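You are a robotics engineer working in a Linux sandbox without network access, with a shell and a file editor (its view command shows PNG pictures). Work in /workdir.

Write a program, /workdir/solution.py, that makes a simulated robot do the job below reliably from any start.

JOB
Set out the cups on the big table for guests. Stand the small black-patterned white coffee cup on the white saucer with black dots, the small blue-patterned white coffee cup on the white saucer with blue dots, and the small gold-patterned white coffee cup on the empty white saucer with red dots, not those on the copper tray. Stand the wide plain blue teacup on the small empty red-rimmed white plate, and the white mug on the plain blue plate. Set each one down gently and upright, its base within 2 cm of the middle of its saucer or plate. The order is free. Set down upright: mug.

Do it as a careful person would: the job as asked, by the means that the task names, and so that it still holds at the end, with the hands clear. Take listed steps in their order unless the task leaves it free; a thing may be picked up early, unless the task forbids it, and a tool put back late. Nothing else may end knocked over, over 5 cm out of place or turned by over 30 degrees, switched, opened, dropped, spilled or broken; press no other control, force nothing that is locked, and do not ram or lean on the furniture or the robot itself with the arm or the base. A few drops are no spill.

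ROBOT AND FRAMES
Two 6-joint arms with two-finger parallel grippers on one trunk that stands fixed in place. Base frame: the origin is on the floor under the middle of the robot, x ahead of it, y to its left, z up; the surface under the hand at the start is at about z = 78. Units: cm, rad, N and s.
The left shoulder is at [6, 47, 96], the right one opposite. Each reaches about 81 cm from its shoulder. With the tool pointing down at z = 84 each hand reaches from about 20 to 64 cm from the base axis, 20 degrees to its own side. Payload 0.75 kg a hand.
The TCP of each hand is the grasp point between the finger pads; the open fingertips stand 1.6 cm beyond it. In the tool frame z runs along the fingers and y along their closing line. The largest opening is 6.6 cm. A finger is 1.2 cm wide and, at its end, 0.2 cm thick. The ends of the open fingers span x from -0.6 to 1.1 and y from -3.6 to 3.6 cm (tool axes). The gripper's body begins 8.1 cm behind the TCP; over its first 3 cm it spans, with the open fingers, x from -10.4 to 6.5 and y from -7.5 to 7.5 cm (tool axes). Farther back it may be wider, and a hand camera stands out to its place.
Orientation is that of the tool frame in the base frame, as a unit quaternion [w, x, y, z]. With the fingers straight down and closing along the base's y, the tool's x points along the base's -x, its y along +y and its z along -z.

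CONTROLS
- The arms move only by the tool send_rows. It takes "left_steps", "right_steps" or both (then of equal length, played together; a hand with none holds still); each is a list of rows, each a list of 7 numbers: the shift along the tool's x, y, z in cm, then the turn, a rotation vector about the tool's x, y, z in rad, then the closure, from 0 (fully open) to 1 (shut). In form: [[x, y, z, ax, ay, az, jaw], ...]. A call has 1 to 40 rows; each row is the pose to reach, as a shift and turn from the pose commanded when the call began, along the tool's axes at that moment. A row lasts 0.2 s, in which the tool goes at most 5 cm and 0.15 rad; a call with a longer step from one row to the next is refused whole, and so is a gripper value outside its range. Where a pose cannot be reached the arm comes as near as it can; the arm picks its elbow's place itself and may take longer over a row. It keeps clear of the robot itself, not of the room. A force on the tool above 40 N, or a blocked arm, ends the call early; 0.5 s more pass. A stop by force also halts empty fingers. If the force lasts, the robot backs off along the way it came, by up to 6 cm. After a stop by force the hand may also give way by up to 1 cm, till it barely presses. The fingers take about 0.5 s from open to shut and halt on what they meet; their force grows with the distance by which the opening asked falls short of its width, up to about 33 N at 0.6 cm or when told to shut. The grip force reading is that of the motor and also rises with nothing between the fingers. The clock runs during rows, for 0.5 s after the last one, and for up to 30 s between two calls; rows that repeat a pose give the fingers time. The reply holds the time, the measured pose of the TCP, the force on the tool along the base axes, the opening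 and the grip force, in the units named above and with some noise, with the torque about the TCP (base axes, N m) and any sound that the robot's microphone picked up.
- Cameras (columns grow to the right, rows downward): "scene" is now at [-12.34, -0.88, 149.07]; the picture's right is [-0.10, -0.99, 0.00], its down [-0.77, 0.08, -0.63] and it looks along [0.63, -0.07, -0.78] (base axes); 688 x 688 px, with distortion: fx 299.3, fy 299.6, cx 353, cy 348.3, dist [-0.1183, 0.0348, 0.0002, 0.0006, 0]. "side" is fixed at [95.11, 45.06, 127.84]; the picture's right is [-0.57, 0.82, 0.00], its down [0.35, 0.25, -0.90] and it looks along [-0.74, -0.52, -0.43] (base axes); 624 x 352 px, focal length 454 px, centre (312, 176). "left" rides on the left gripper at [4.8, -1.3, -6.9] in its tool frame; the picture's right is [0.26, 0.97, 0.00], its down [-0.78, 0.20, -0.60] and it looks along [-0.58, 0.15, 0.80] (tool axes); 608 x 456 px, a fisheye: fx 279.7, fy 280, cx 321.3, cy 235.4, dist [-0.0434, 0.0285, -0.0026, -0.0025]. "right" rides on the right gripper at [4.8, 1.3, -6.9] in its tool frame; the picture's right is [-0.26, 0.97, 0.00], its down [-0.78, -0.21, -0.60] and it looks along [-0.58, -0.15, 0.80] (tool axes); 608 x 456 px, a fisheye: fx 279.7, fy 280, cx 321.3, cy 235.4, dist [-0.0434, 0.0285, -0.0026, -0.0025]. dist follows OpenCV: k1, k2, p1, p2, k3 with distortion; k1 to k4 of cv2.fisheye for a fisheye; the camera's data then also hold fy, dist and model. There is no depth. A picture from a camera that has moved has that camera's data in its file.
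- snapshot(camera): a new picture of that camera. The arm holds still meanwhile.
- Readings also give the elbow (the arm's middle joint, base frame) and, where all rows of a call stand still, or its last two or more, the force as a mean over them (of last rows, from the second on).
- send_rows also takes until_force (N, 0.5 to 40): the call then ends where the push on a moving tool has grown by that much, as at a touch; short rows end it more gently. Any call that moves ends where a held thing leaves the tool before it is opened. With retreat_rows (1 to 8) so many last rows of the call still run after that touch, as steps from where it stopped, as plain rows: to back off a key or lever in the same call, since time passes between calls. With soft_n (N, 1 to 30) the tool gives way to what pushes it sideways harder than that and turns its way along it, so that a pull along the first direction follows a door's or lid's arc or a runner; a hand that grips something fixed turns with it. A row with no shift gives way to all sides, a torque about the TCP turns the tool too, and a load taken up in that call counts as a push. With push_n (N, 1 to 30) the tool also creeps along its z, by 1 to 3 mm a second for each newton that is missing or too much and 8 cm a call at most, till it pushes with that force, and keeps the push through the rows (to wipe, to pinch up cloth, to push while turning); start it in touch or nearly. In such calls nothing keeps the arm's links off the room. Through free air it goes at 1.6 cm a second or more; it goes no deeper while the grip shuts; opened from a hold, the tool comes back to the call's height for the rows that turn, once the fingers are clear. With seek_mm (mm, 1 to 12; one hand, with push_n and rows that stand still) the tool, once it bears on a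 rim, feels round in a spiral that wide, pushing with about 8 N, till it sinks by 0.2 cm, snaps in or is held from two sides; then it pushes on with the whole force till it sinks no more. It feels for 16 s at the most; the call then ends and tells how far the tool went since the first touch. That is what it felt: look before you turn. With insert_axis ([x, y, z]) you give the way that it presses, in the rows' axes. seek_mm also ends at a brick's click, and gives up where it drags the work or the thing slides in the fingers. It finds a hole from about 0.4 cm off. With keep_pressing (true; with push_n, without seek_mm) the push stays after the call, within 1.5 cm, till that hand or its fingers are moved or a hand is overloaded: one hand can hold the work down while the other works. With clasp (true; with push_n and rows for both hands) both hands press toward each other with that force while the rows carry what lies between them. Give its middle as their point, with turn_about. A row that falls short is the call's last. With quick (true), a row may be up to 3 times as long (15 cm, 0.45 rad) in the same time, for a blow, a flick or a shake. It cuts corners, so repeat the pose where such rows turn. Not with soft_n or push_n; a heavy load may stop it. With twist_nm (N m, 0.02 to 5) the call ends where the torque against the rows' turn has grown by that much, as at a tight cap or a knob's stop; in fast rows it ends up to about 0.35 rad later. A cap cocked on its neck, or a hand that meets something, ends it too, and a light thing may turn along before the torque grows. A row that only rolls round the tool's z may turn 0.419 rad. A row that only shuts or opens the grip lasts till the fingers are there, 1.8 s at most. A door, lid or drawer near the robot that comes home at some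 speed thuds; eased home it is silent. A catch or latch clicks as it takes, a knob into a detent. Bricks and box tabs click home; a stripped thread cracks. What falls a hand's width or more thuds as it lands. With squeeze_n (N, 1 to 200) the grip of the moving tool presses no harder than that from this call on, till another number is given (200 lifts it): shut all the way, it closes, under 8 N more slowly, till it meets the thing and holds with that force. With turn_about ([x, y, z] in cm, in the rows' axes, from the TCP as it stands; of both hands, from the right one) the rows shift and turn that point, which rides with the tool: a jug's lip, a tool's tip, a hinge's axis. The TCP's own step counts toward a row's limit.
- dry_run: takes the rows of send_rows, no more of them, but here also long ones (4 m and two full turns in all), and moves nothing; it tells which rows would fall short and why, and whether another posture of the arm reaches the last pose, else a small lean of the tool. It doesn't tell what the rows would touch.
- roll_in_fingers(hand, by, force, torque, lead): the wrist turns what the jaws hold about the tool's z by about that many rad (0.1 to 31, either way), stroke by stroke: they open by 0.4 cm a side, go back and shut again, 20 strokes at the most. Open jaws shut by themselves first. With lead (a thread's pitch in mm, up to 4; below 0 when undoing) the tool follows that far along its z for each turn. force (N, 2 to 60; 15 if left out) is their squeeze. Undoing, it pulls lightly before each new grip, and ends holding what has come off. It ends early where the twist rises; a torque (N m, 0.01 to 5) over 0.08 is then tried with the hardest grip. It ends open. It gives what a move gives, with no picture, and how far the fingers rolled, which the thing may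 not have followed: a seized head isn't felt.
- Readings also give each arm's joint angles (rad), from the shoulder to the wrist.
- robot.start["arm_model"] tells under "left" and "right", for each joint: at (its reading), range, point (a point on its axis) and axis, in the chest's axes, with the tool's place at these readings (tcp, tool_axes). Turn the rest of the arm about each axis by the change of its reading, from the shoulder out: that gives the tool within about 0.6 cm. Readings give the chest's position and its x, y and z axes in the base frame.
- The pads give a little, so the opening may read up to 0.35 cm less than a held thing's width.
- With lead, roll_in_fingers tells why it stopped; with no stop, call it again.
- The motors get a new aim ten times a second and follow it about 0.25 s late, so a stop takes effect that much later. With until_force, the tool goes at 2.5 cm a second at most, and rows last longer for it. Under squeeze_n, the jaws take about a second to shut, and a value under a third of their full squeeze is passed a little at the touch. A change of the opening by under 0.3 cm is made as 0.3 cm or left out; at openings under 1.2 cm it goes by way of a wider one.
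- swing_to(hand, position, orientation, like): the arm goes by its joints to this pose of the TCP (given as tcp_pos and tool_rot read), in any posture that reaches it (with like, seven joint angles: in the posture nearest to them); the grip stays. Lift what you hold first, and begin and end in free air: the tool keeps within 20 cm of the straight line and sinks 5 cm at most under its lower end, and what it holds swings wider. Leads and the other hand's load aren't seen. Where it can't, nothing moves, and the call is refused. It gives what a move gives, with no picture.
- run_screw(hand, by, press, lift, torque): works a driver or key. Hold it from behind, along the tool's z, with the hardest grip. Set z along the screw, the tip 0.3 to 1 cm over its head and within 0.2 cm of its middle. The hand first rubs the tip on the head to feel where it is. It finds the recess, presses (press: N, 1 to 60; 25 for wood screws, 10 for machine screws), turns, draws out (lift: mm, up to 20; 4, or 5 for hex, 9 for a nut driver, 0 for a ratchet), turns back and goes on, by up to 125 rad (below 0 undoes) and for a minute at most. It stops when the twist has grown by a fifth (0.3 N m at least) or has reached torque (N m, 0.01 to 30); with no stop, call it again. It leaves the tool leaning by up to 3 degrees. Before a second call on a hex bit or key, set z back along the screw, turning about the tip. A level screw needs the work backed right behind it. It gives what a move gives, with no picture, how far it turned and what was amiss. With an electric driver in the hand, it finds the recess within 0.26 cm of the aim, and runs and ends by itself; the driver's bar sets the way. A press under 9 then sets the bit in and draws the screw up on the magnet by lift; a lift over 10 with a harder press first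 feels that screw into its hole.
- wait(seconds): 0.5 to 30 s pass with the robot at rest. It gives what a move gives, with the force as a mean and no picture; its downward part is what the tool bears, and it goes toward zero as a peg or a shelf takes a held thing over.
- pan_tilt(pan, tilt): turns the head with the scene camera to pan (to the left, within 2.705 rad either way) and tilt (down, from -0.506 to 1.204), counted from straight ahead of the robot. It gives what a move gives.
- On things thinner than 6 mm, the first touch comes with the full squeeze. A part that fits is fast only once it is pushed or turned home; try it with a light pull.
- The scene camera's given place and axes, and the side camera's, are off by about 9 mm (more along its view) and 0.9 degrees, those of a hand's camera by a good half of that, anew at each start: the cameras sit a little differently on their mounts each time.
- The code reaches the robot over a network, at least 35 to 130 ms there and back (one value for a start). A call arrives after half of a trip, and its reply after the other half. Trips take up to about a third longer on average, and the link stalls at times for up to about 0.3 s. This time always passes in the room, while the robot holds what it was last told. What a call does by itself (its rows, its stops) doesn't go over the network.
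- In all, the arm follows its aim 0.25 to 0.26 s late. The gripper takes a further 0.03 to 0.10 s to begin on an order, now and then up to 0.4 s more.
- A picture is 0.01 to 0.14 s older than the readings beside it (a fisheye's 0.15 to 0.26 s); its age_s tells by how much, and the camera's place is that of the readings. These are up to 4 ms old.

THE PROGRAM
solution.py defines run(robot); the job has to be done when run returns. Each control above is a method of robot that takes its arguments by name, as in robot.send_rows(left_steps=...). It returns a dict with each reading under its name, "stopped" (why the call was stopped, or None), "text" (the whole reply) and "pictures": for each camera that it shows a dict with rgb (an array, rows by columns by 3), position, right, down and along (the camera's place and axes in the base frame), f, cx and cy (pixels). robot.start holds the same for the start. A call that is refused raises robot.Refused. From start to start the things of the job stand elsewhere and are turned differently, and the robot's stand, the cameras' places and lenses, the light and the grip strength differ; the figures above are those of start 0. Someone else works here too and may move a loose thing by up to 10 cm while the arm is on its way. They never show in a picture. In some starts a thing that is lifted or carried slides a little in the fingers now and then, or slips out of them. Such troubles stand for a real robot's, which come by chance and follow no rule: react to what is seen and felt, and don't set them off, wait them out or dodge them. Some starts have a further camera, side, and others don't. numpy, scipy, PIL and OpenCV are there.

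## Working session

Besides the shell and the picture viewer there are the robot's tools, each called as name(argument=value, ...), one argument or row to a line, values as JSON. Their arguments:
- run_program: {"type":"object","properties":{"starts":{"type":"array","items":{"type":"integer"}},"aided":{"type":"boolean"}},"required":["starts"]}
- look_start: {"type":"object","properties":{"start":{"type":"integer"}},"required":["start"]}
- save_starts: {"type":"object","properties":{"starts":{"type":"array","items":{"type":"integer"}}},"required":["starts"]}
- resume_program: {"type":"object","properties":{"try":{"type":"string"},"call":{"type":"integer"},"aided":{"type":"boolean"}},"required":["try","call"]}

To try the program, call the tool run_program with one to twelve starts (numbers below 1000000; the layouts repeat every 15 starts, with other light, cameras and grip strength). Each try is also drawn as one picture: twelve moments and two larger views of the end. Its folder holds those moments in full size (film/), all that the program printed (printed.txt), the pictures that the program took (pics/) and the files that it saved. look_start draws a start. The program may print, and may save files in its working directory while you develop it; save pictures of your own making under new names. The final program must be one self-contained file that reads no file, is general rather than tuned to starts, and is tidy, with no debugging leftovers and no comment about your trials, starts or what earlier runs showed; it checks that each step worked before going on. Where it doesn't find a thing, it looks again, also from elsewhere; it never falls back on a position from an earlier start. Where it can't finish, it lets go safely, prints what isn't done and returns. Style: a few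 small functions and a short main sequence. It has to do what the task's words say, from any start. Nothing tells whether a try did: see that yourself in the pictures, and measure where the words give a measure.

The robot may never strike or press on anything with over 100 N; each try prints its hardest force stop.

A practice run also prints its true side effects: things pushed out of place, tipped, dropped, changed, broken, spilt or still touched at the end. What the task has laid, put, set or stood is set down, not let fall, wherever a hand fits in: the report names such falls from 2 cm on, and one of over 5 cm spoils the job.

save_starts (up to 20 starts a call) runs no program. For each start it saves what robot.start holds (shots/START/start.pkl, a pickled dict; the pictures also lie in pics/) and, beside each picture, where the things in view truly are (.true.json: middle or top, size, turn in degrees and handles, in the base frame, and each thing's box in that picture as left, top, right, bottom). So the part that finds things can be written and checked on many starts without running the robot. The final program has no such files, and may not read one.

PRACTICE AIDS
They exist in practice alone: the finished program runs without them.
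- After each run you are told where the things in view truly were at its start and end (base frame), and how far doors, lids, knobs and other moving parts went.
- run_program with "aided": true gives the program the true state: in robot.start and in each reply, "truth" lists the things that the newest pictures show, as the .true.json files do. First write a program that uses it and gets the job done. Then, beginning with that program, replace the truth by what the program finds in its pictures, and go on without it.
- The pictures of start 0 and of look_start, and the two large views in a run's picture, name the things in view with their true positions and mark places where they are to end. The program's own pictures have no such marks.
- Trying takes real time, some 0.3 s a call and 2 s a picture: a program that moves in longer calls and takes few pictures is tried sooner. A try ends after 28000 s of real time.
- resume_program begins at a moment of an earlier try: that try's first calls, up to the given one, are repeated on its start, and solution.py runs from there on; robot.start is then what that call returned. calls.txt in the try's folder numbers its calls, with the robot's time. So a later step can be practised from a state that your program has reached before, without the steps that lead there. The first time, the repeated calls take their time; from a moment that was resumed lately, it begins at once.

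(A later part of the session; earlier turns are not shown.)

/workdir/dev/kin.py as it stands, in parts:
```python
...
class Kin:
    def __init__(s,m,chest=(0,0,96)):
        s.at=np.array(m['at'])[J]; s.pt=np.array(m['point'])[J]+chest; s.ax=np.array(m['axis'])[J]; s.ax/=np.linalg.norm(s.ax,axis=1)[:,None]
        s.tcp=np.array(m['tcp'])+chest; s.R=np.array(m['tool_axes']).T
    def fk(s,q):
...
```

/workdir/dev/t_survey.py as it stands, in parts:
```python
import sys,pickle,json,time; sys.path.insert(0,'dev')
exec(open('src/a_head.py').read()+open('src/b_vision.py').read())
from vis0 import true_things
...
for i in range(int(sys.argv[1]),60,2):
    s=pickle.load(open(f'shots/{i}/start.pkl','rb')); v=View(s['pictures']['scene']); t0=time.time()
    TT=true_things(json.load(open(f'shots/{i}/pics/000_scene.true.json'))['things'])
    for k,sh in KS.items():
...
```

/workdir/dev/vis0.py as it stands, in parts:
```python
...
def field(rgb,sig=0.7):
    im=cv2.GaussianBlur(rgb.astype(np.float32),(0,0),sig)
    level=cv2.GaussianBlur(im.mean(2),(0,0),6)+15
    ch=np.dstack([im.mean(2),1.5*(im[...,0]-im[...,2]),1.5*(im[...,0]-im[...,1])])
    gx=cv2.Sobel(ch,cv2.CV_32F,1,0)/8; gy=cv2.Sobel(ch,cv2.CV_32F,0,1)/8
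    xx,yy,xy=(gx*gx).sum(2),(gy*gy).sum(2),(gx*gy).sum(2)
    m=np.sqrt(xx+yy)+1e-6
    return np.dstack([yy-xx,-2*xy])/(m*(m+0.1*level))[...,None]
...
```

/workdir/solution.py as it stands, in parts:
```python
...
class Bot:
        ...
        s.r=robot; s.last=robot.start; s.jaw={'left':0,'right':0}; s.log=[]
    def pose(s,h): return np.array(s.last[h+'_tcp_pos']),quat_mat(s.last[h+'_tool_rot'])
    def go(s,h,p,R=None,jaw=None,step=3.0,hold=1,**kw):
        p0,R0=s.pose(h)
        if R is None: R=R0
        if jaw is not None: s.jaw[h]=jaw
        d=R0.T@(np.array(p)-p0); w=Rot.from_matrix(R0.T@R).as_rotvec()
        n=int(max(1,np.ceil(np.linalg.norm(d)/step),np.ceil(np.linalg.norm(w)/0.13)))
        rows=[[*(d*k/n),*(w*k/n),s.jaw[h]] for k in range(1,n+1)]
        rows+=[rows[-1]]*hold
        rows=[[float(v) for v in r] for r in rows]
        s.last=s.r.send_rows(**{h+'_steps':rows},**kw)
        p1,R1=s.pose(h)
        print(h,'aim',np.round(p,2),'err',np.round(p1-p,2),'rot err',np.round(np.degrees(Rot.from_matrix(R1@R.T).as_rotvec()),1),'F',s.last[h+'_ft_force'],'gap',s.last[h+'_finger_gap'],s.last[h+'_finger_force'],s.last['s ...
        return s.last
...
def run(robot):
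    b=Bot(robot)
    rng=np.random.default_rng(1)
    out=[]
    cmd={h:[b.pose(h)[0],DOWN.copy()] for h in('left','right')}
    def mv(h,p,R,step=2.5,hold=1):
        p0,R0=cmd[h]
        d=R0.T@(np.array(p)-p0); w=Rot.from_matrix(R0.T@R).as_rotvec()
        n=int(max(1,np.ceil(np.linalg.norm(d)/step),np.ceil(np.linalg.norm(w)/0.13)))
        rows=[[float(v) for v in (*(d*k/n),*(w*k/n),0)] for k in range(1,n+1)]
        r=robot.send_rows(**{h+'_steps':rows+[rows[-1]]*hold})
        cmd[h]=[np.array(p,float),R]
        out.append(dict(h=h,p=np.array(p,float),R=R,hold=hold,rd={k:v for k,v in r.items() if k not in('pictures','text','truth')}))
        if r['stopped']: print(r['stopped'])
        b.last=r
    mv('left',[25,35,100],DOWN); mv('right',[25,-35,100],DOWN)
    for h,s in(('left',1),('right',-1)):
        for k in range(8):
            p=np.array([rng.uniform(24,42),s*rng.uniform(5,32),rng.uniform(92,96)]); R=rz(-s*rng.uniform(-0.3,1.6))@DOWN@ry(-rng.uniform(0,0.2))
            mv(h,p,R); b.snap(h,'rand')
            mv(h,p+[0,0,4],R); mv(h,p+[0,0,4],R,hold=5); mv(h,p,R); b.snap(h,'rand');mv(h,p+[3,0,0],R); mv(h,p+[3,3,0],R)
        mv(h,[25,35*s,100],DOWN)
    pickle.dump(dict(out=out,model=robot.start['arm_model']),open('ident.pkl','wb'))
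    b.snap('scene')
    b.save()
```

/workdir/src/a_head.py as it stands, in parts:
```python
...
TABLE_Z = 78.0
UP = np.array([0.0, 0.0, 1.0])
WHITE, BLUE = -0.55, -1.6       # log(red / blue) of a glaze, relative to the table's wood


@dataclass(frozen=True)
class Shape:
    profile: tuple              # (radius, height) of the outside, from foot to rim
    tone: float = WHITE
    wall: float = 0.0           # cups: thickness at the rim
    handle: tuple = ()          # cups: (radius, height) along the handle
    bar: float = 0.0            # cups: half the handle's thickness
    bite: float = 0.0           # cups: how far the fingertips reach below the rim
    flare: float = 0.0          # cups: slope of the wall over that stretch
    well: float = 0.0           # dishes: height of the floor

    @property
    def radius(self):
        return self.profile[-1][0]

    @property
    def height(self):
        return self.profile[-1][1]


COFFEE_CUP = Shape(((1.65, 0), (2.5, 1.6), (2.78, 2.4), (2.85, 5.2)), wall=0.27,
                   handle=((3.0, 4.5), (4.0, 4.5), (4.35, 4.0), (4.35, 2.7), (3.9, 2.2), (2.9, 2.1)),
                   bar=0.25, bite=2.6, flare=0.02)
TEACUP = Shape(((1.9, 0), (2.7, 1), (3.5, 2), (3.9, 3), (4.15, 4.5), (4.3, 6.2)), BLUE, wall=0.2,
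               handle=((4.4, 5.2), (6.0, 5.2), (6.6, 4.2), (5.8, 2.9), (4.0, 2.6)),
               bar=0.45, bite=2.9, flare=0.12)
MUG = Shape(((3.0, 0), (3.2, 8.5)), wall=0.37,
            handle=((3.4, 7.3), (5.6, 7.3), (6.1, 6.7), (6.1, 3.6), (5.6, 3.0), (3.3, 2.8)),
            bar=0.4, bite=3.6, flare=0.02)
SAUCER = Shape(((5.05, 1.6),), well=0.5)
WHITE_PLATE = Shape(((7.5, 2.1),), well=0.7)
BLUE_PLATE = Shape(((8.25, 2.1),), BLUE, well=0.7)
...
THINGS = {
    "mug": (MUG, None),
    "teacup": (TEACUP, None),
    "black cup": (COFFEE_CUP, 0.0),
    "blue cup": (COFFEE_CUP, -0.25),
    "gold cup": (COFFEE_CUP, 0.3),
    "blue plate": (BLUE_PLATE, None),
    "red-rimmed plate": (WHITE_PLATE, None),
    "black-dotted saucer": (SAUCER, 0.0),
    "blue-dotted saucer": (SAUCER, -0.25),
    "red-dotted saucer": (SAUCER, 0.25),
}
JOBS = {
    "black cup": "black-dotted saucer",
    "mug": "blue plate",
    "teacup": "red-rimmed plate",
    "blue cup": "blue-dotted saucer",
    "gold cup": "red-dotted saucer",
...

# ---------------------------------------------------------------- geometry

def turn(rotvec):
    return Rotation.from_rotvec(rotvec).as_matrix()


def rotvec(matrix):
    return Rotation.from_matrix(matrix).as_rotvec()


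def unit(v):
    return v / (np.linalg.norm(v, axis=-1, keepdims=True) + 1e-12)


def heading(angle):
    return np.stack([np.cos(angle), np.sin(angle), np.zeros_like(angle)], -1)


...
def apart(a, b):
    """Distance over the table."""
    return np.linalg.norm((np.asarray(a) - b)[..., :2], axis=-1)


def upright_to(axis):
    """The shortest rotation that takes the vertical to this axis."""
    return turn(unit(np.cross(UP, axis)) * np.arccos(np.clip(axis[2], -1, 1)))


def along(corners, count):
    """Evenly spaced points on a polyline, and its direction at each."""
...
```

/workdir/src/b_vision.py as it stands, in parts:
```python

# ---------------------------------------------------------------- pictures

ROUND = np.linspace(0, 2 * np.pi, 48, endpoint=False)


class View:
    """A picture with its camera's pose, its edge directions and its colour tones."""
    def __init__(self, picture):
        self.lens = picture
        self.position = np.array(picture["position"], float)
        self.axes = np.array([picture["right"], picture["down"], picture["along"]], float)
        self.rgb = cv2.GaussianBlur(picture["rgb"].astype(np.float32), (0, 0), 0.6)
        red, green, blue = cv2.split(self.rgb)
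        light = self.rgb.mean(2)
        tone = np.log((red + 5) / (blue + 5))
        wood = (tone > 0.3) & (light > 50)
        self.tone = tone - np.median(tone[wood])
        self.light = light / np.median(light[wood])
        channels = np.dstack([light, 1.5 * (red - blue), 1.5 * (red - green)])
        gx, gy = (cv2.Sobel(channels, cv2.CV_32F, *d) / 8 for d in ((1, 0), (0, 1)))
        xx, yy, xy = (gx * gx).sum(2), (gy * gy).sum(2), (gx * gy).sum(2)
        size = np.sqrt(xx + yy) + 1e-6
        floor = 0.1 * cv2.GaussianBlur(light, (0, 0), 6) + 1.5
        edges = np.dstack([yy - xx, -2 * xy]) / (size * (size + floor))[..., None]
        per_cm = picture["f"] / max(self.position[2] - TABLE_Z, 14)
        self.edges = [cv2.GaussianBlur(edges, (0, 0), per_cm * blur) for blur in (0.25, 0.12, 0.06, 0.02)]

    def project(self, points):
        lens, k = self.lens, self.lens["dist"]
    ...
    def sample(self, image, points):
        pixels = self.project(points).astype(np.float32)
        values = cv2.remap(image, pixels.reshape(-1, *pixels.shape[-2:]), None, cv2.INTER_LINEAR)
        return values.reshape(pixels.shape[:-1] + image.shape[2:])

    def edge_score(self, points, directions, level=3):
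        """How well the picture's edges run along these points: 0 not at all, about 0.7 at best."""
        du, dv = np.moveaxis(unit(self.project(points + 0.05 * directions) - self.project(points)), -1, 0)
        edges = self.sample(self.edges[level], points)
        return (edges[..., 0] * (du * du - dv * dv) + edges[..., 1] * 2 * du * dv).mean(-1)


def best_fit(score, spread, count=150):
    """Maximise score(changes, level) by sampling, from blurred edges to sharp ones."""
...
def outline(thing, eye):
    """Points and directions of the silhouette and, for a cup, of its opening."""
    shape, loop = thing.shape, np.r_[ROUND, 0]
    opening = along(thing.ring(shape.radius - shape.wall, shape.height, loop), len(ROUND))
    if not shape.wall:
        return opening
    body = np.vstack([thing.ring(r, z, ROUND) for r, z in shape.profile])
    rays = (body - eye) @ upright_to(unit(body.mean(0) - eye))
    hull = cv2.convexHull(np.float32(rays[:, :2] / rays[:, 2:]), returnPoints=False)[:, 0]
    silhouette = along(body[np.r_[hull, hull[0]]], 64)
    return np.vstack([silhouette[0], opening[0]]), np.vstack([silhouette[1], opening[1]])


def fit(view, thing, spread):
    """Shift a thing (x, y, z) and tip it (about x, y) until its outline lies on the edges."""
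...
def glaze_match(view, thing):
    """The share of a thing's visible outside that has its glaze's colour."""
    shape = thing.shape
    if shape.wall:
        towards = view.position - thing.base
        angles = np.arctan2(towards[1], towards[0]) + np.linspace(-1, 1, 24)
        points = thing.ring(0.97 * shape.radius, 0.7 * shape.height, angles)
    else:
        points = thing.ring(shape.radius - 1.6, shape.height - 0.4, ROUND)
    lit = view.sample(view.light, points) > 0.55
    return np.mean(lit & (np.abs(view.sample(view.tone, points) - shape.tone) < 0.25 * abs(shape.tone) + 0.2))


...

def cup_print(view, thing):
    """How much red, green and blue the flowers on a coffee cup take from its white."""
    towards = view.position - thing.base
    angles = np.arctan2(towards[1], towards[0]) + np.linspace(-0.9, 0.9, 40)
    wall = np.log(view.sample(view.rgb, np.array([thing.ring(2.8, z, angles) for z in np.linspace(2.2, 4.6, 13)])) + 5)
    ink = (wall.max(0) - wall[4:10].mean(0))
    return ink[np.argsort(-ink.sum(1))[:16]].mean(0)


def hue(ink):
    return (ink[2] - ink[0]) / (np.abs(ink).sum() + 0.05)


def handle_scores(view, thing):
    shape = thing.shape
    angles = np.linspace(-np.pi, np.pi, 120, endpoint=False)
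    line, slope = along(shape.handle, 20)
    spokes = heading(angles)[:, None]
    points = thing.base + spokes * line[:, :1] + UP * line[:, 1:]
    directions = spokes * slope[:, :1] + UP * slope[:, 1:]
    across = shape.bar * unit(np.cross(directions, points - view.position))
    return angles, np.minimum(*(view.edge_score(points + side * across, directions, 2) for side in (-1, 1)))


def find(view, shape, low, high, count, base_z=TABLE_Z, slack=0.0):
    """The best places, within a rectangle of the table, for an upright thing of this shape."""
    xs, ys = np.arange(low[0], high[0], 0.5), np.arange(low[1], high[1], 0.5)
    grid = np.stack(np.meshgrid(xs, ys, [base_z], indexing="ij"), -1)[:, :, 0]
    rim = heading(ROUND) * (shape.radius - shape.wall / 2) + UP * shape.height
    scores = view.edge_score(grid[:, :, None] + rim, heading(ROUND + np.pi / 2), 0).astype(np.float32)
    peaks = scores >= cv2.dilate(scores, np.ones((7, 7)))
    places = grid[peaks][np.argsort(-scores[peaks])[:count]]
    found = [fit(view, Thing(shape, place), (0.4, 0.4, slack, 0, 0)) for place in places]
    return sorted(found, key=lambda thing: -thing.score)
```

```bash
cd /workdir && python3 - <<'E'
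import re
a=open('src/a_head.py').read()
a=a.replace('''"black cup": (COFFEE_CUP, 0.0),
    "blue cup": (COFFEE_CUP, -0.25),
    "gold cup": (COFFEE_CUP, 0.3),''','''"black cup": (COFFEE_CUP, 0.04),
    "blue cup": (COFFEE_CUP, -0.1),
    "gold cup": (COFFEE_CUP, 0.19),''').replace('''(SAUCER, 0.0),
    "blue-dotted saucer": (SAUCER, -0.25),
    "red-dotted saucer": (SAUCER, 0.25),''','''(SAUCER, 0.02),
    "blue-dotted saucer": (SAUCER, -0.16),
    "red-dotted saucer": (SAUCER, 0.2),''').replace('"mug": (MUG, None)','"mug": (MUG, 0)').replace('(TEACUP, None)','(TEACUP, 0)').replace('(BLUE_PLATE, None)','(BLUE_PLATE, 0)').replace('(WHITE_PLATE, None)','(WHITE_PLATE, 0)')
a=a.replace('''    bar: float = 0.0            # cups: half the handle's thickness
''','').replace('bar=0.25, ','').replace('bar=0.45, ','').replace('bar=0.4, ','')
a=a.replace('''UP = np.array([0.0, 0.0, 1.0])
''','''UP = np.array([0.0, 0.0, 1.0])
ROUND = np.linspace(0, 2 * np.pi, 48, endpoint=False)
''')
i=a.index('@dataclass\nclass Thing')
a=a[:i]+'''@dataclass
class Thing:
    """A cup or dish as it was seen."""
    shape: Shape
    base: np.ndarray
    axis: np.ndarray = field(default_factory=UP.copy)
    score: float = 0.0
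    hue: float = 0.0
    handle_votes: np.ndarray = field(default_factory=lambda: np.zeros(len(ROUND)))

    @property
    def rim(self):
        return self.base + self.axis * self.shape.height

    @property
    def floor(self):
        return self.base + UP * self.shape.well

    @property
    def tilt(self):
        return np.arccos(np.clip(self.axis[2], -1, 1))

    def ring(self, radius, height, angles=ROUND):
        return self.base + (heading(angles) * radius + UP * height) @ upright_to(self.axis).T

    def body(self):
        return np.vstack([self.ring(r, z) for r, z in self.shape.profile])

    def handle(self):
        return np.array([self.ring(r, z, ROUND[self.handle_votes.argmax()]) for r, z in self.shape.handle])
'''
a=a.replace('''

# ---------------------------------------------------------------- geometry
''','''

class Trouble(Exception):
    """A step did not work out; the job is taken up again after a fresh look."""


# ---------------------------------------------------------------- geometry
''')
open('src/a_head.py','w').write(a)

b=open('src/b_vision.py').read()
b=b.replace('''ROUND = np.linspace(0, 2 * np.pi, 48, endpoint=False)


''','')
b=b.replace('''for blur in (0.25, 0.12, 0.06, 0.02)]
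''','''for blur in (0.25, 0.12, 0.06, 0.02)]
        self.shown = np.ones_like(light)
''')
b=b.replace('''    def edge_score(self''','''    def hide(self, points):
        """Ignore the part of the picture that a thing with these corners covers."""
        hull = cv2.convexHull(np.int32(self.project(points)))
        cv2.fillConvexPoly(self.shown, hull, 0)
        cv2.polylines(self.shown, [hull], True, 0, 12)

    def edge_score(self''')
b=b.replace('''        return (edges[..., 0] * (du * du - dv * dv) + edges[..., 1] * 2 * du * dv).mean(-1)
''','''        shown = self.sample(self.shown, points)
        match = edges[..., 0] * (du * du - dv * dv) + edges[..., 1] * 2 * du * dv
        return (match * shown).mean(-1) / np.maximum(shown.mean(-1), 0.4)
''')
b=b.replace('''np.vstack([thing.ring(r, z, ROUND) for r, z in shape.profile])''','thing.body()').replace('shape.height - 0.4, ROUND)','shape.height - 0.4)')
i,j=b.index('def cup_print'),b.index('def find(')
b=b[:i]+'''def cup_print(view, thing):
    """How much red, green and blue the flowers on a coffee cup take from its white."""
    towards = view.position - thing.base
    angles = np.arctan2(towards[1], towards[0]) + np.linspace(-0.9, 0.9, 45)
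    rings = np.array([thing.ring(2.8, z, angles) for z in (2.7, 4.4, 3.3, 3.55, 3.8)])
    wall = np.log(view.sample(view.rgb, rings) + 5)
    ink = wall[:2].mean(0) - wall[2:].mean(0)
    return ink[np.argsort(-ink.sum(1))[:10]].mean(0)


def hue(ink):
    return (ink[2] - ink[0]) / (np.abs(ink).sum() + 0.05)


def handle_votes(view, cup):
    """For each direction, how much a handle there stands out from the wood on both its sides."""
    line = along(cup.shape.handle, 20)[0]
    left, middle, right = (
        view.sample(view.tone, np.array([cup.ring(r, z, ROUND + step) for r, z in line])) for step in (-0.3, 0, 0.3))
    return np.clip((np.minimum(left, right) - middle) / -cup.shape.tone, -0.3, 0.6).mean(0)


'''+b[j:]
b+='''

def track(view, thing):
    """The thing's exact place if it still stands about where it stood, or else None."""
    found = find(view, thing.shape, thing.base - 2.5, thing.base + 3, 2, thing.base[2], slack=0.3)[0]
    if found.score > 0.35 and apart(found.base, thing.base) < 2.5:
        return replace(thing, base=found.base, axis=found.axis, score=found.score)
    return None
'''
open('src/b_vision.py','w').write(b)
E
cat > src/c_table.py <<'E'


# ---------------------------------------------------------------- the map of the table

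WORK_AREA = (17, -52), (60, 58)


def describe(view, thing):
    """Add a sighting's hue and handle; tell whether its colours fit its shape."""
    if thing.shape.wall:
        thing.handle_votes = handle_votes(view, thing)
    if thing.shape in (SAUCER, COFFEE_CUP):
        ink = (saucer_print if thing.shape == SAUCER else cup_print)(view, thing)
        thing.hue = hue(ink)
        if ink.sum() < (0.3 if thing.shape == SAUCER else 0.1):
            return False
    return thing.score > 0.3 and glaze_match(view, thing) > 0.3


def detect(view):
    """The cups and dishes in the work area, still without names."""
    kept = []
    for cups in (False, True):
        shapes = {shape for shape, _ in THINGS.values() if bool(shape.wall) == cups}
        sightings = [thing for shape in shapes for thing in find(view, shape, *WORK_AREA, 8)]
        dishes, taken = list(kept), []
        for thing in sorted(sightings, key=lambda thing: -thing.score):
            for dish in dishes:
                if apart(thing.base, dish.base) < dish.shape.radius - 1:
                    thing = fit(view, replace(thing, base=thing.base + UP * dish.shape.well), (0.4, 0.4, 0, 0, 0))
            free = all(apart(thing.base, other.base) > 0.8 * (thing.shape.radius + other.shape.radius) for other in taken)
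            if free and describe(view, thing):
                taken.append(thing)
        kept += taken
    return kept


def name_things(sightings, known):
    """Share out the names by shape, by the colour of the print and by the last known places."""
    costs = np.zeros((len(THINGS), len(sightings) + len(THINGS)))
    for row, (name, (shape, wanted_hue)) in enumerate(THINGS.items()):
        for column, thing in enumerate(sightings):
            moved = apart(thing.base, known[name].base) if name in known else 0
            off_colour = min((thing.hue - wanted_hue) ** 2 * 5, 0.3)
            fits = thing.shape == shape and moved < 16
            costs[row, column] = min(moved, 8) / 30 + off_colour - thing.score if fits else 1
    pairs = zip(THINGS, linear_sum_assignment(costs)[1])
    return {name: sightings[column] for name, column in pairs if column < len(sightings)}


class Table:
    """What stands where."""

    def __init__(self, robot):
        self.robot = robot
        self.things = {}
        self.seen = set()
        self.camera_error = np.zeros(3)

    def survey(self, wanted=THINGS):
        """Look with the head camera, and from other angles while a wanted thing is missing."""
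        self.seen = set()
        for pan in (0.0, 0.3, -0.3):
            self.robot.pan_tilt(pan=pan, tilt=0.95)
            view = View(self.robot.snapshot(camera="scene")["pictures"]["scene"])
            view.position -= self.camera_error
            named = name_things(detect(view), self.things)
            self.things.update({name: named[name] for name in named.keys() - self.seen})
            self.seen |= named.keys()
            if self.seen >= set(wanted):
                break

    def is_set(self, cup):
        return self.seen >= {cup, JOBS[cup]} and apart(self.things[cup].base, self.things[JOBS[cup]].base) < 1.3

    def obstacles(self, cup, with_body=False):
        """Upright cylinders (x, y, radius, top) for the other cups, or for this cup's handle too."""
        rows = []
        for name in self.things.keys() & JOBS.keys():
            thing = self.things[name]
            if name != cup:
                rows.append([*thing.base[:2], thing.shape.radius, thing.rim[2]])
            if name != cup or with_body:
                rows += [[x, y, 0.5, z + 0.5] for x, y, z in thing.handle()[:3]]
        return np.array(rows + [[0, 0, 0, 0]])

    def dish_row(self):
        return np.median([thing.base[0] for thing in self.things.values() if not thing.shape.wall])

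    def free_spot(self, cup, wish):
        """A bare place for this cup in front of the dishes, as near as may be to the wished one."""
        front = min(self.things[name].base[0] for name in self.things.keys() & JOBS.keys())
        xs, ys = np.arange(max(front, STAND_X + 9), self.dish_row()), np.arange(-40, 41)
        spots = np.array(list(itertools.product(xs, ys, [TABLE_Z])))
        others = [thing for name, thing in self.things.items() if name != cup]
        room = np.min([apart(spots, thing.base) - thing.shape.radius for thing in others], 0)
        crowding = np.maximum(self.things[cup].shape.radius + 4.5 - room, 0)
        return Thing(Shape(((0, 0),)), spots[np.argmin(apart(spots, wish) + 3 * crowding ** 2)])
E
cat > src/d_arm.py <<'E'


# ---------------------------------------------------------------- the arms

JOINTS = [0, 1, 3, 4, 5, 6]
PLAY = np.array([0.003, 0.015, 0.008, 0.0025, 0.004, 0.004])    # what friction takes from each joint's aim
DOWN = np.diag([-1.0, 1.0, -1.0])
WRIST = 20.0                    # from the TCP back to the wrist
TRAVEL_Z = TABLE_Z + 13         # here the empty hand passes over every cup
STAND_X, STAND_Z = 15.5, 83.0   # front and top of the robot's own stand
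OPEN, HALF_OPEN, SHUT = 0.0, 0.5, 1.0


def blend(first, last, shares):
    """Poses (places, orientations) part of the way from one pose to another."""
    shares = np.asarray(shares)[..., None]
    return first[0] + shares * (last[0] - first[0]), turn(shares * rotvec(last[1] @ first[1].T)) @ first[1]


class Arm:
    """One arm, with its pose corrected for the errors of its readings."""

    def __init__(self, robot, side):
        self.robot, self.side = robot, side
        self.sign = 1 if side == "left" else -1
        model, chest = robot.start["arm_model"][side], np.array(robot.start["chest position"])
        self.home = np.array(model["at"])[JOINTS]
        self.pivots = np.array(model["point"])[JOINTS] + chest
        self.hinges = unit(np.array(model["axis"])[JOINTS])
        self.home_pose = np.array(model["tcp"]) + chest, np.array(model["tool_axes"]).T
        self.shoulder = self.pivots[1]
        self.skew = np.eye(3)               # turns the orientation as read into the true one
        self.mount = np.zeros(3)            # how far the camera sits off its given place, in tool axes
        self.lead = np.zeros(6)             # the way that each joint moved last
        self.jaw = OPEN
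        self.read(robot.start)

    def read(self, reply):
        w, x, y, z = reply[self.side + "_tool_rot"]
        self.tool = self.skew @ Rotation.from_quat([x, y, z, w]).as_matrix()
        self.tcp = np.array(reply[self.side + "_tcp_pos"], float)
        self.joints = np.array(reply[self.side + "_joint angles"])[JOINTS]
        self.gap = reply[self.side + "_finger_gap"]

    @property
    def pose(self):
        return self.tcp, self.tool

    @property
    def holding(self):
        return self.jaw == SHUT and self.gap > 0.08

    def forward(self, joints):
        """The TCP's place, its orientation and the Jacobian at these joint angles."""
        axes, shift, hinges, pivots = np.eye(3), np.zeros(3), [], []
        for hinge, pivot, swing in zip(self.hinges, self.pivots, turn(self.hinges * (joints - self.home)[:, None])):
            hinges.append(axes @ hinge)
            pivots.append(axes @ pivot + shift)
            axes, shift = axes @ swing, shift + axes @ (pivot - swing @ pivot)
        tcp = axes @ self.home_pose[0] + shift
        return tcp, axes @ self.home_pose[1], np.hstack([np.cross(hinges, tcp - pivots), hinges]).T

    def inverse(self, place, axes, joints):
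        for _ in range(5):
            tcp, now, jacobian = self.forward(joints)
            step = np.linalg.lstsq(jacobian, np.r_[place - tcp, rotvec(axes @ now.T)], rcond=None)[0]
            joints = joints + np.clip(step, -0.2, 0.2)
        if np.abs(step).max() > 0.01:
            raise Trouble("a place is out of reach")
        return joints

    def send(self, rows):
        try:
            reply = self.robot.send_rows(**{self.side + "_steps": np.array(rows, float).tolist()})
        except self.robot.Refused as refusal:
            raise Trouble(f"a move was refused: {refusal}")
        self.read(reply)
        if reply["stopped"]:
            self.lead = np.zeros(6)
            raise Trouble(reply["stopped"])

    def go(self, place, tool, step=2.5):
        """Move in a straight line, aiming each joint ahead by what its friction takes."""
        swing = np.linalg.norm(rotvec(tool @ self.tool.T))
        count = min(int(max(np.linalg.norm(place - self.tcp) / step, swing / 0.09)) + 1, 39)
        joints, lead, rows = self.joints, self.lead, []
        model_error = self.forward(joints)[0] - self.tcp
        origin, origin_axes, _ = self.forward(joints + PLAY * lead)
        for point, axes in zip(*blend(self.pose, (place, tool), np.arange(1, count + 1) / count)):
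            before, joints = joints, self.inverse(point + model_error, self.skew.T @ axes, joints)
            lead = np.clip(lead + (joints - before) / 0.002, -1, 1)
            aim, aim_axes, _ = self.forward(joints + PLAY * lead)
            rows.append([*(aim - origin) @ origin_axes, *rotvec(origin_axes.T @ aim_axes), self.jaw])
        self.lead = lead
        self.send(rows + rows[-1:])

    def reach(self, place, tool, step=2.5):
        """Move, and correct what the soft joints leave over."""
        for _ in range(3):
            self.go(place, tool, step)
            if np.linalg.norm(place - self.tcp) < 0.25:
                break

    def grip(self, jaw):
        self.jaw = jaw
        self.send([[0, 0, 0, 0, 0, 0, jaw]] * 4)

    def touch_down(self, depth):
        """Sink in small steps until something bears the hand; tell whether that came within this depth."""
        place, tool = self.pose
        for _ in range(int(depth / 0.4) + 2):
            height = self.tcp[2]
            self.go(np.r_[place[:2], height - 0.4], tool, 0.21)
            if height - self.tcp[2] < 0.15:
                return True
        return False

    def rise(self):
        if self.tcp[2] < TRAVEL_Z - 0.7:
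            self.go(np.r_[self.tcp[:2], TRAVEL_Z], self.tool, 1.0)

    def park(self):
        """Take the hand out of the head camera's view of the cups."""
        self.rise()
        self.go(np.array([23, 42 * self.sign, TABLE_Z + 22]), turn(-0.3 * self.sign * UP) @ DOWN)

    def look(self):
        view = View(self.robot.snapshot(camera=self.side)["pictures"][self.side])
        view.position = self.tcp + self.skew @ (view.position - self.tcp) + self.tool @ self.mount
        view.axes = view.axes @ self.skew.T
        return view

    def to_tool(self, thing):
        return replace(thing, base=(thing.base - self.tcp) @ self.tool, axis=thing.axis @ self.tool)

    def to_base(self, thing):
        return replace(thing, base=self.tcp + self.tool @ thing.base, axis=self.tool @ thing.axis)


def fit_mount(arm, view):
    """Where the camera really sits on the hand, from the edges of the open fingertips."""
    tip = np.array([(-0.73, 3.3, -1.4), (-0.2, 3.3, 1.6), (0.7, 3.3, 1.6), (0.7, 3.64, 1.6), (1.45, 4.55, -1.4)])
    edges = [along(tip[k:k + 2] * [1, side, 1], count) for side in (-1, 1) for k, count in ((0, 20), (1, 10), (3, 20))]
    points, directions = (np.vstack(part) @ arm.tool.T for part in zip(*edges))

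    def score(changes, level):
        return view.edge_score(arm.tcp + points - (changes @ arm.tool.T)[:, None], directions, level)

    return best_fit(score, (0.4, 0.35, 0.55), 600)


def fit_skew(arm, view, things):
    """How the hand is really turned, and how far the map is off, from the outlines of all things."""
    outlines = [outline(thing, view.position) for thing in things if apart(thing.base, arm.tcp) < 30]
    points, directions = (np.vstack(part)[::2] for part in zip(*outlines))

    def score(changes, level):
        turns = turn(changes[:, :3])
        return view.edge_score((points - changes[:, None, 3:] - arm.tcp) @ turns + arm.tcp, directions @ turns, level)

    change, value = best_fit(score, (0.05, 0.05, 0.05, 1.2, 1.2, 0.4), 2000)
    return turn(change[:3]), change[3:], value


def calibrate(arm, table):
    """Find the errors of the hand and its camera; return the error of the head camera's map."""
    middle = np.median([thing.base for name, thing in table.things.items() if name in JOBS], 0)
    fits = []
    for offset in ((-2, 10, 19), (0, 16, 22), (-3, 6, 16)):
        arm.go(middle * [1, 0, 1] + np.multiply(offset, [1, arm.sign, 1]), DOWN)
        view = arm.look()
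        mount, mount_score = fit_mount(arm, view)
        view.position += arm.tool @ mount
        skew, map_error, score = fit_skew(arm, view, table.things.values())
        fits.append((min(score, 0.7 * mount_score), mount, skew, map_error))
        if fits[-1][0] > 0.28:
            break
    _, arm.mount, arm.skew, map_error = max(fits, key=lambda entry: entry[0])
    arm.tool = arm.skew @ arm.tool
    arm.park()
    return map_error * [1, 1, 0]
E
cat > src/e_plan.py <<'E'


# ---------------------------------------------------------------- choosing grips and ways

CARRY_Z = TABLE_Z + 4.2         # a carried cup's base: over the dishes' rims, and no higher than need be
EASY, HOPELESS = 9.0, 40.0      # efforts


def finger_corners(gap, side):
    levels = ((1.6, 0.3, -0.2, 0.7), (0.1, 0.8, -0.5, 1.1), (-1.4, 1.3, -0.8, 1.5), (-4.5, 4.2, -2.0, 2.0))
    return [(x, side * (gap / 2 + y), z) for z, thick, *xs in levels for x in xs for y in (0, thick)]


HAND = np.array([
    *(corner for gap in (0.3, 3.3) for side in (-1, 1) for corner in finger_corners(gap, side)),
    *itertools.product((3, 7), (-3.4, 0, 3.4), [-5]),                           # camera
    *itertools.product((-10.4, -5, 0, 6.5), (-7.5, -3.7, 0, 3.7, 7.5), [-8.1]),  # body
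])


def effort(arm, table, places, tools, corners, obstacles):
    """How awkward these poses are: for the arm's reach, the wrist's roll and the room round the corners."""
    raised = np.concatenate([places[..., :2], np.maximum(places[..., 2:], TRAVEL_Z)], -1)
    reach = np.linalg.norm(raised - WRIST * tools[..., 2] @ arm.skew - arm.shoulder, axis=-1)
    outward = unit((places - arm.shoulder)[..., :2])
    roll = np.arccos(np.clip((outward * unit(-tools[..., :2, 0])).sum(-1), -1, 1))
    points = places[..., None, :] + corners @ np.swapaxes(tools, -1, -2)
    beside = apart(points[..., None, :], obstacles[:, :3]) - obstacles[:, 2]
    room = np.maximum(beside, points[..., 2:] - obstacles[:, 3]).min((-1, -2))
    room = np.minimum(room, np.maximum(points[..., 0] - STAND_X, points[..., 2] - STAND_Z).min(-1))
    among_clutter = points[..., 0].max(-1) - table.dish_row() - 6
    excess = (reach - 51) / 3, (reach - 56) / 0.6, (2.5 - room) / 1.0, (1 - room) / 0.3, (roll - 1.2) / 0.3, among_clutter / 3
    return sum(np.maximum(value, 0) ** 2 for value in excess)


def pinch_pose(cup, yaw, side, lean):
    """The pose with one finger inside the cup's wall and one outside."""
    shape, frame = cup.shape, upright_to(cup.axis) @ turn(yaw * UP) @ DOWN
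    tool = frame @ turn([side * shape.flare, 0, 0]) @ turn([0, -lean, 0])
    radius = shape.radius - shape.wall / 2 - shape.flare * shape.bite / 2
    wall = cup.rim + side * radius * frame[:, 1] - cup.axis * np.cos(lean) * shape.bite / 2
    return wall - tool @ [0.25, 0, 1.6 - shape.bite / 2], tool


def load_corners(cup, pose):
    """The corners of the hand and of the cup that it holds in this pose, in tool axes."""
    return np.vstack([HAND, (np.vstack([cup.body()[::4], cup.handle()]) - pose[0]) @ pose[1]])


def best_setting(arm, table, name, cup, pose, corners, goal, turn_cost=0.2):
    """The easiest pose that stands a cup, now held in the given pose, upright on the goal."""
    spins = np.radians(np.arange(-150, 151, 15))
    turns = turn(spins[:, None] * UP) @ upright_to(cup.axis).T
    places, tools = goal.floor + turns @ (pose[0] - cup.base), turns @ pose[1]
    costs = effort(arm, table, places, tools, corners, table.obstacles(name)) + turn_cost * spins ** 2
    return costs.min(), (places[costs.argmin()], tools[costs.argmin()])


def best_pinch(arms, table, name, goal):
    """The easiest (effort, arm, pose) for taking a cup to a goal."""
    cup, best = table.things[name], (np.inf, None, None)
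    grips = list(itertools.product(np.radians(np.arange(-180, 180, 15)), (-1, 1), np.radians([0, 10, 20, 30, 40])))
    places, tools = (np.array(part) for part in zip(*(pinch_pose(cup, *grip) for grip in grips)))
    leaning = np.array([(lean / 0.28) ** 2 for _, _, lean in grips])
    for arm in arms:
        costs = effort(arm, table, places, tools, HAND, table.obstacles(name, with_body=True)) + leaning
        for k in np.argsort(costs):
            if costs[k] >= min(best[0], 2 * HOPELESS):
                break
            pose = places[k], tools[k]
            cost = costs[k] + best_setting(arm, table, name, cup, pose, load_corners(cup, pose), goal)[0]
            if cost < best[0]:
                best = cost, arm, pose
    return best


def plan(arms, table, name):
    """The arm, pinch and goal for a cup's next move: to its dish, or to a spot that both arms reach."""
    goal = table.things[JOBS[name]]
    cost, arm, pose = best_pinch(arms, table, name, goal)
    if cost > EASY:
        cup, spot = table.things[name], table.free_spot(name, np.array([STAND_X + 9, 0, 0]))
        first = best_pinch(arms, table, name, spot)
        table.things[name] = replace(cup, base=spot.base, axis=UP)
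        second = best_pinch(arms, table, name, goal)
        table.things[name] = cup
        if apart(cup.base, spot.base) > 3 and max(first[0], second[0]) < cost - 2:
            (cost, arm, pose), goal = first, spot
    if cost > HOPELESS:
        raise Trouble("no safe grip was found")
    return arm, pose, goal


def best_way(arm, table, name, corners, last):
    """Poses that take the held cup round the others to the last pose, or over them if there is no way round."""
    shifts = np.array(list(itertools.product(range(-12, 13, 3), range(-12, 13, 3), [0])), float)
    shares, ways = np.linspace(0, 1, 8), []
    for lift in (0, 3, 6):
        start, end = ((place + lift * UP, tool) for place, tool in (arm.pose, last))
        middle, halfway = blend(start, end, 0.5)
        via = (middle + shifts)[:, None], halfway
        legs = blend(start, via, shares), blend(via, end, shares)
        costs = np.max([effort(arm, table, *leg, corners, table.obstacles(name)) for leg in legs], (0, 2))
        costs += 0.2 * (apart(via[0], start[0]) + apart(via[0], end[0]))[:, 0] + 3 * lift
        via = middle + shifts[costs.argmin()], halfway
        ways.append((costs.min(), [start, via, end, last] if lift else [via, last]))
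    return min(ways, key=lambda way: way[0])[1]
E
cat > src/f_steps.py <<'E'


# ---------------------------------------------------------------- the steps

def above(pose, height):
    return np.r_[pose[0][:2], height], pose[1]


def pick(arm, table, name, pose, goal):
    """Look at the cup from close by, pinch its wall and lift it; return it and the load's corners in tool axes."""
    arm.jaw = HALF_OPEN
    arm.go(*above(pose, TRAVEL_Z + 1))
    view = arm.look()
    cup = track(view, table.things[name])
    if cup is None:
        raise Trouble("it is no longer where it was")
    table.things[name] = cup = replace(cup, handle_votes=cup.handle_votes + handle_votes(view, cup))
    cost, _, pose = best_pinch([arm], table, name, goal)
    if cost > HOPELESS:
        raise Trouble("no safe grip was found")
    place, tool = pose
    arm.go(*above(pose, TRAVEL_Z))
    arm.reach(place + cup.axis * (cup.shape.bite + 0.8), tool, 1.5)
    for height in (cup.shape.bite - 1.2, 0):
        arm.go(place + cup.axis * height, tool, 0.6)
        if arm.tcp[2] > place[2] + height + 0.7:
            raise Trouble("a finger met its rim")
    arm.grip(SHUT)
    if not arm.holding:
        raise Trouble("the fingers missed it")
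    held = replace(cup, base=(cup.base - place) @ tool, axis=cup.axis @ tool)
    arm.reach(arm.tcp + UP * (CARRY_Z - cup.base[2]), arm.tool, 0.8)
    return held, load_corners(cup, pose)


def look_at_load(arm, held):
    """Measure how the cup hangs in the fingers; return that and the view of what lies beyond it."""
    if not arm.holding:
        raise Trouble("it slipped out of the fingers")
    view = arm.look()
    for side in (-1, 1):
        view.hide(arm.tcp + np.array(finger_corners(arm.gap, side)) @ arm.tool.T)
    cup = arm.to_base(held)
    cup = max((fit(view, cup, np.multiply((0.2, 0.2, 0.4, 0.06, 0.06), wide)) for wide in (1, 2.5)), key=lambda fitted: fitted.score)
    if cup.score > 0.2:
        held = arm.to_tool(cup)
    view.hide(arm.to_base(held).body())
    return held, view


def deliver(arm, table, name, held, corners, goal):
    """Carry the cup to the goal, centre it by sight and stand it there."""
    held, _ = look_at_load(arm, held)
    for _ in range(6):
        cup = arm.to_base(held)
        near = apart(cup.base, goal.base) < 3
        cost, (place, tool) = best_setting(arm, table, name, cup, arm.pose, corners, goal, 30 if near else 0.2)
        if cost > HOPELESS:
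            raise Trouble("its place can't be reached with this grip")
        hover = place + UP * (CARRY_Z - goal.floor[2]), tool
        for pose in [hover] if near else best_way(arm, table, name, corners, hover):
            arm.go(*pose, 1.8)
        held, view = look_at_load(arm, held)
        if goal.shape.well:
            dish = track(view, goal)
            if dish is None:
                table.survey([JOBS[name]])
                goal = table.things[JOBS[name]]
                continue
            table.things[JOBS[name]] = goal = dish
        cup = arm.to_base(held)
        if apart(cup.base, goal.base) < 1.2 and cup.tilt < 0.1:
            place, tool = best_setting(arm, table, name, cup, arm.pose, corners, goal, 1e3)[1]
            arm.reach(place + UP, tool, 0.6)
            if not arm.touch_down(2.2):
                raise Trouble("it found nothing to stand on")
            table.things[name] = replace(cup, base=arm.to_base(held).base, axis=UP)
            return
    raise Trouble("it could not be brought over its place")


def let_go(arm):
    """Open the fingers only on a cup that stands, and withdraw."""
    if arm.holding:
        arm.touch_down(12)
    arm.grip(HALF_OPEN)
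    arm.park()


def serve(arms, table, name):
    """Take one cup to its dish, or a stage of the way."""
    if not table.seen >= {name, JOBS[name]}:
        raise Trouble("the cup or its dish can't be seen")
    arm, pose, goal = plan(arms, table, name)
    try:
        held, corners = pick(arm, table, name, pose, goal)
        try:
            deliver(arm, table, name, held, corners, goal)
        except Trouble as trouble:
            if not arm.holding:
                raise
            print(f"{name}: {trouble}; putting it aside")
            deliver(arm, table, name, held, corners, table.free_spot(name, arm.tcp))
    except Trouble:
        table.things[name] = replace(table.things[name], base=arm.tcp * [1, 1, 0] + TABLE_Z * UP)
        let_go(arm)
        raise
    arm.grip(HALF_OPEN)
    arm.park()


def run(robot):
    arms, table = [Arm(robot, "left"), Arm(robot, "right")], Table(robot)
    for arm in arms:
        arm.park()
    table.survey()
    table.camera_error = np.mean([calibrate(arm, table) for arm in arms], 0)
    tries = dict.fromkeys(JOBS, 0)
    while True:
        table.survey()
        undone = [name for name in JOBS if not table.is_set(name)]
        name = next((name for name in undone if tries[name] < 6), None)
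        if name is None:
            break
        tries[name] += 1
        try:
            serve(arms, table, name)
        except Trouble as trouble:
            print(f"{name}: {trouble}")
    for name in undone:
        print(f"Not done: the {name} does not stand on the {JOBS[name]}.")
    if not undone:
        print("All five cups stand on their saucers and plates.")
E
cat > dev/tail.py <<'E'


# ======== development only
import pickle as _pickle, time as _time
np.set_printoptions(precision=2, suppress=True, linewidth=200)
_NAMES = {"black patterned coffee cup": "black cup", "blue patterned coffee cup": "blue cup", "gold patterned coffee cup": "gold cup",
          "mug": "mug", "teacup": "teacup", "black patterned coffee saucer": "black-dotted saucer", "blue patterned coffee saucer": "blue-dotted saucer",
          "tea saucer": "red-dotted saucer", "meze plate": "red-rimmed plate", "blue dessert plate": "blue plate"}
_TRUE, _LOG, _OUT = {}, [], []
_print = print
def print(*a):
    _OUT.append(" ".join(str(x) for x in a))
def _truth(truth):
    out = {}
    for t in truth or []:
        if t["name"] in _NAMES:
            c = np.array(t["centre"], float); n = _NAMES[t["name"]]
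            if n in JOBS and t["tilt"] < 30:
                c -= (THINGS[n][0].handle and {"mug": 1.6, "teacup": 1.3}.get(n, 0.85)) * heading(np.radians(t["yaw"]))
            c[2] -= THINGS[n][0].height / 2
            out[n] = (c, t["yaw"], t["tilt"])
    return out
class _Proxy:
    def __init__(s, r): s._r = r; s.start = r.start; s.Refused = r.Refused
    def __getattr__(s, k):
        f = getattr(s._r, k)
        def call(**kw):
            r = f(**kw)
            _LOG.append((k, kw, r))
            if r.get("truth"):
                for n, v in _truth(r["truth"]).items():
                    if n in _TRUE and (apart(v[0], _TRUE[n][0]) > 0.8 or abs(v[2] - _TRUE[n][2]) > 8) and v[0][2] < 79.5 and _TRUE[n][0][2] < 79.5: print("   TRUTH moved", n, _TRUE[n], "->", v)
                    _TRUE[n] = v
            if r.get("stopped"): print("   STOP call", len(_LOG), r["stopped"][:150])
            return r
        return call
def _err(n, t):
    if n not in _TRUE or t is None: return ""
    return "err %s tilt %.0f/%.0f" % (t.base + (t.axis - UP) * t.shape.height / 2 - _TRUE[n][0], np.degrees(t.tilt), _TRUE[n][2])
def _wrap(name, after, owner=None):
    f = getattr(owner, name) if owner else globals()[name]
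    def g(*a, **k):
        r = f(*a, **k); after(r, *a, **k); return r
    setattr(owner, name, g) if owner else globals().__setitem__(name, g)
def _near(t):
    c = [n for n in _TRUE if THINGS[n][0] == t.shape]
    return min(c, key=lambda n: apart(_TRUE[n][0], t.base)) if c else None
def _ang(tool): return "yaw %.0f lean %.0f" % (np.degrees(np.arctan2(-tool[1, 0], -tool[0, 0])), np.degrees(np.arccos(-tool[2, 2])))
def _survey(r, table, *a):
    print("survey #%d" % len(_LOG), "missing", set(THINGS) - table.seen or "-", "| scores", np.array([table.things[n].score for n in THINGS if n in table.seen]),
          "| set", {n: round(float(apart(table.things[n].base, table.things[JOBS[n]].base)), 1) for n in JOBS if table.seen >= {n, JOBS[n]} and apart(table.things[n].base, table.things[JOBS[n]].base) < 5})
    if _TRUE: print("   map err", np.array([apart(table.things[n].base, _TRUE[n][0]) for n in THINGS if n in table.seen and n in _TRUE]))
_wrap("survey", _survey, Table)
_wrap("fit_mount", lambda r, arm, v: print("mount", arm.side, r[0], "%.2f" % r[1]))
_wrap("fit_skew", lambda r, arm, v, t: print("skew", arm.side, np.degrees(rotvec(r[0])), r[1], "%.2f" % r[2]))
_wrap("plan", lambda r, arms, table, n: print("PLAN", n, table.things[n].base, r[0].side, _ang(r[1][1]), "->", "dish" if r[2].shape.well else "relay", r[2].base))
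_wrap("best_pinch", lambda r, arms, table, n, goal: print("   pinch cost %.1f" % r[0], r[1] and r[1].side, r[2] and _ang(r[2][1])))
_wrap("track", lambda r, v, t: print("   track #%d" % len(_LOG), _near(t), "LOST" if r is None else "%.2f shift %s" % (r.score, r.base - t.base), _err(_near(t), r)))
_wrap("look_at_load", lambda r, arm, h: print("   load #%d %.2f gap %.2f" % (len(_LOG), r[0].score, arm.gap), "slide", r[0].rim - h.rim, "turn %.0f" % np.degrees(np.arccos(min(1, r[0].axis @ h.axis))), arm.to_base(r[0]).base, "tilt %.0f" % np.degrees(arm.to_base(r[0]).tilt), _err(_near(arm.to_base(r[0])), arm.to_base(r[0]))))
_wrap("best_way", lambda r, arm, *a: print("   way", arm.tcp, *[p[0] for p in r], _ang(r[-1][1])))
_wrap("deliver", lambda r, arm, table, n, held, c, goal: print("   set #%d" % len(_LOG), table.things[n].base - goal.floor))
_run = run
def run(robot):
    try:
        _run(_Proxy(robot))
    finally:
        keep = lambda r: {k: ({c: {a: b for a, b in p.items() if a != "rgb"} for c, p in v.items()} if k == "pictures" else v) for k, v in r.items()}
        _pickle.dump(dict(start=keep(robot.start), log=[(k, kw, keep(r)) for k, kw, r in _LOG]), open("log.pkl", "wb"))
        open("out.txt", "w").write("\n".join(_OUT) + "\n")
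        _print("\n".join(l[:160] for l in _OUT if not l.startswith((" ", "survey", "mount", "skew", "PLAN"))))
E
cat > build.sh <<'E'
#!/bin/sh
cd /workdir && cat src/[a-z]_*.py > solution.py && { [ "$1" = final ] || cat dev/tail.py >> solution.py; } && python3 -c "import ast;ast.parse(open('solution.py').read())" && wc -l solution.py
E
chmod +x build.sh && ./build.sh
cat > dev/t_plan.py <<'E'
import sys,pickle,json,time,types
exec(open('solution.py').read())
for i in range(int(sys.argv[1]),int(sys.argv[2])):
    s=pickle.load(open(f'shots/{i}/start.pkl','rb')); T=_truth(json.load(open(f'shots/{i}/pics/000_scene.true.json'))['things'])
    rb=types.SimpleNamespace(start=s); arms=[Arm(rb,'left'),Arm(rb,'right')]; table=Table(rb)
    for n,(c,y,_) in T.items():
        table.things[n]=Thing(THINGS[n][0],c,handle_votes=np.cos(ROUND-np.radians(y)))
    t0=time.time(); print('start',i)
    for n in JOBS:
        for k in range(3):
            arm,pose,goal=plan(arms,table,n); cup=table.things[n]; cr=load_corners(cup,pose)
            c,(p,R)=best_setting(arm,table,n,cup,pose,cr,goal)
            arm.tcp,arm.tool=pose[0]+UP*4.2,pose[1]
            best_way(arm,table,n,cr,(p+UP*3.7,R))
            sp=rotvec(R@pose[1].T)[2]
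            table.things[n]=replace(cup,base=goal.floor,handle_votes=np.cos(ROUND-ROUND[cup.handle_votes.argmax()]-sp))
            if goal.shape.well: break
    print('time',time.time()-t0)
_print('\n'.join(_OUT))
E
python3 dev/t_plan.py 0 3
```

```text
903 solution.py
start 0
   pinch cost 2.8 right yaw 45 lean 20
PLAN black cup [29.39 -1.46 78.  ] right yaw 45 lean 20 -> dish [43.  -0.3 78. ]
   way [27.58  0.54 86.55] [34.    0.53 86.55] [40.43  0.53 86.55] yaw 75 lean 20
   pinch cost 0.3 left yaw -120 lean 1
PLAN mug [27.6  25.   78.05] left yaw -120 lean 1 -> dish [43.   27.   77.95]
   way [24.9  26.27 88.75] [32.46 26.51 88.8 ] [40.02 26.75 88.85] yaw -90 lean 1
   pinch cost 0.0 right yaw 75 lean 7
PLAN teacup [ 25.3 -25.4  78. ] right yaw 75 lean 7 -> dish [ 41.   -26.    77.95]
   way [ 21.46 -24.11  87.1 ] [ 29.31 -24.41  87.17] [ 37.16 -24.71  87.25] yaw 75 lean 7
   pinch cost 9.5 right yaw 61 lean 30
   pinch cost 0.1 left yaw -30 lean 1
   pinch cost 2.8 right yaw 60 lean 10
PLAN blue cup [30.91 10.88 78.  ] left yaw -30 lean 1 -> relay [28.06  0.   78.  ]
   way [32.48 13.09 86.4 ] [30.39  7.89 86.15] [28.31  2.69 85.9 ] yaw -0 lean 1
   pinch cost 1.8 right yaw 90 lean 1
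PLAN blue cup [28.06  0.   78.  ] right yaw 90 lean 1 -> dish [ 43.  -12.3  78. ]
   way [25.36  0.25 86.4 ] [32.83 -5.9  86.4 ] [ 40.31 -12.05  86.4 ] yaw 90 lean 1
   pinch cost 4.9 left yaw -91 lean 30
PLAN gold cup [ 28.06 -12.14  78.  ] left yaw -91 lean 30 -> dish [43.  11.7 78. ]
   way [ 25.36 -12.21  86.66] [27.25 -4.23 86.66] [41.14  9.75 86.66] yaw -46 lean 30
time 5.689055681228638
start 1
   pinch cost 1.4 right yaw 105 lean 10
PLAN black cup [29.   -3.81 78.  ] right yaw 105 lean 10 -> dish [42.5 -5.3 78. ]
   way [31.55 -2.92 86.46] [37.47 -5.39 86.46] [43.39 -7.85 86.46] yaw 15 lean 10
   pinch cost 0.3 left yaw -120 lean 1
PLAN mug [32.5  21.3  78.05] left yaw -120 lean 1 -> dish [48.   22.   77.95]
   way [29.8  22.57 88.75] [37.41 22.16 88.8 ] [45.02 21.75 88.85] yaw -90 lean 1
   pinch cost 0.0 right yaw 90 lean 7
PLAN teacup [ 30.8 -37.3  78. ] right yaw 90 lean 7 -> dish [ 46.   -31.    77.95]
   way [ 26.76 -37.05  87.1 ] [ 34.36 -33.9   87.17] [ 41.96 -30.75  87.25] yaw 90 lean 7
   pinch cost 6.9 right yaw 46 lean 30
PLAN blue cup [33.03  6.42 78.  ] right yaw 46 lean 30 -> dish [ 48.  -17.3  78. ]
   way [31.17  8.37 86.66] [33.27 -9.15 86.66] [ 47.37 -14.68  86.66] yaw 16 lean 30
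   pinch cost 10.9 right yaw 121 lean 40
   pinch cost 0.3 right yaw 15 lean 1
   pinch cost 3.2 left yaw -15 lean 20
PLAN gold cup [ 30.23 -23.12  78.  ] right yaw 15 lean 1 -> relay [30.23  0.   78.  ]
   way [ 31.17 -25.66  86.4 ] [ 30.83 -14.18  86.15] [30.48 -2.69 85.9 ] yaw 0 lean 1
   pinch cost 2.7 left yaw -30 lean 20
PLAN gold cup [30.23  0.   78.  ] left yaw -30 lean 20 -> dish [48.   6.7 78. ]
   way [29.   -2.4  86.55] [43.37  4.42 86.55] [45.73  5.24 86.55] yaw -60 lean 20
time 5.63321852684021
start 2
   pinch cost 2.4 right yaw 30 lean 20
PLAN black cup [29.   -0.25 78.  ] right yaw 30 lean 20 -> dish [41.3 -0.5 78. ]
   way [27.77  2.15 86.55] [33.25  1.24 86.55] [38.73  0.33 86.55] yaw 75 lean 20
   pinch cost 0.3 left yaw -120 lean 1
PLAN mug [29.2  24.1  78.05] left yaw -120 lean 1 -> dish [43.   27.   77.95]
   way [26.5  25.37 88.75] [33.26 26.06 88.8 ] [40.02 26.75 88.85] yaw -90 lean 1
   pinch cost 0.0 right yaw 75 lean 7
PLAN teacup [ 25.9 -30.9  78. ] right yaw 75 lean 7 -> dish [ 40.3  -30.1   77.95]
   way [ 22.06 -29.61  87.1 ] [ 29.26 -29.21  87.17] [ 36.46 -28.81  87.25] yaw 75 lean 7
   pinch cost 6.3 right yaw 60 lean 20
PLAN blue cup [24.1   9.25 78.  ] right yaw 60 lean 20 -> dish [ 43.  -12.3  78. ]
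   way [26.5   8.02 86.55] [ 40.82 -12.49  86.55] [ 43.13 -15.    86.55] yaw -0 lean 20
   pinch cost 3.5 left yaw -45 lean 20
PLAN gold cup [ 24.99 -10.15  78.  ] left yaw -45 lean 20 -> dish [43.  11.7 78. ]
   way [26.99 -8.34 86.55] [38.06  9.03 86.55] [43.13 14.4  86.55] yaw 0 lean 20
time 3.9122602939605713
```

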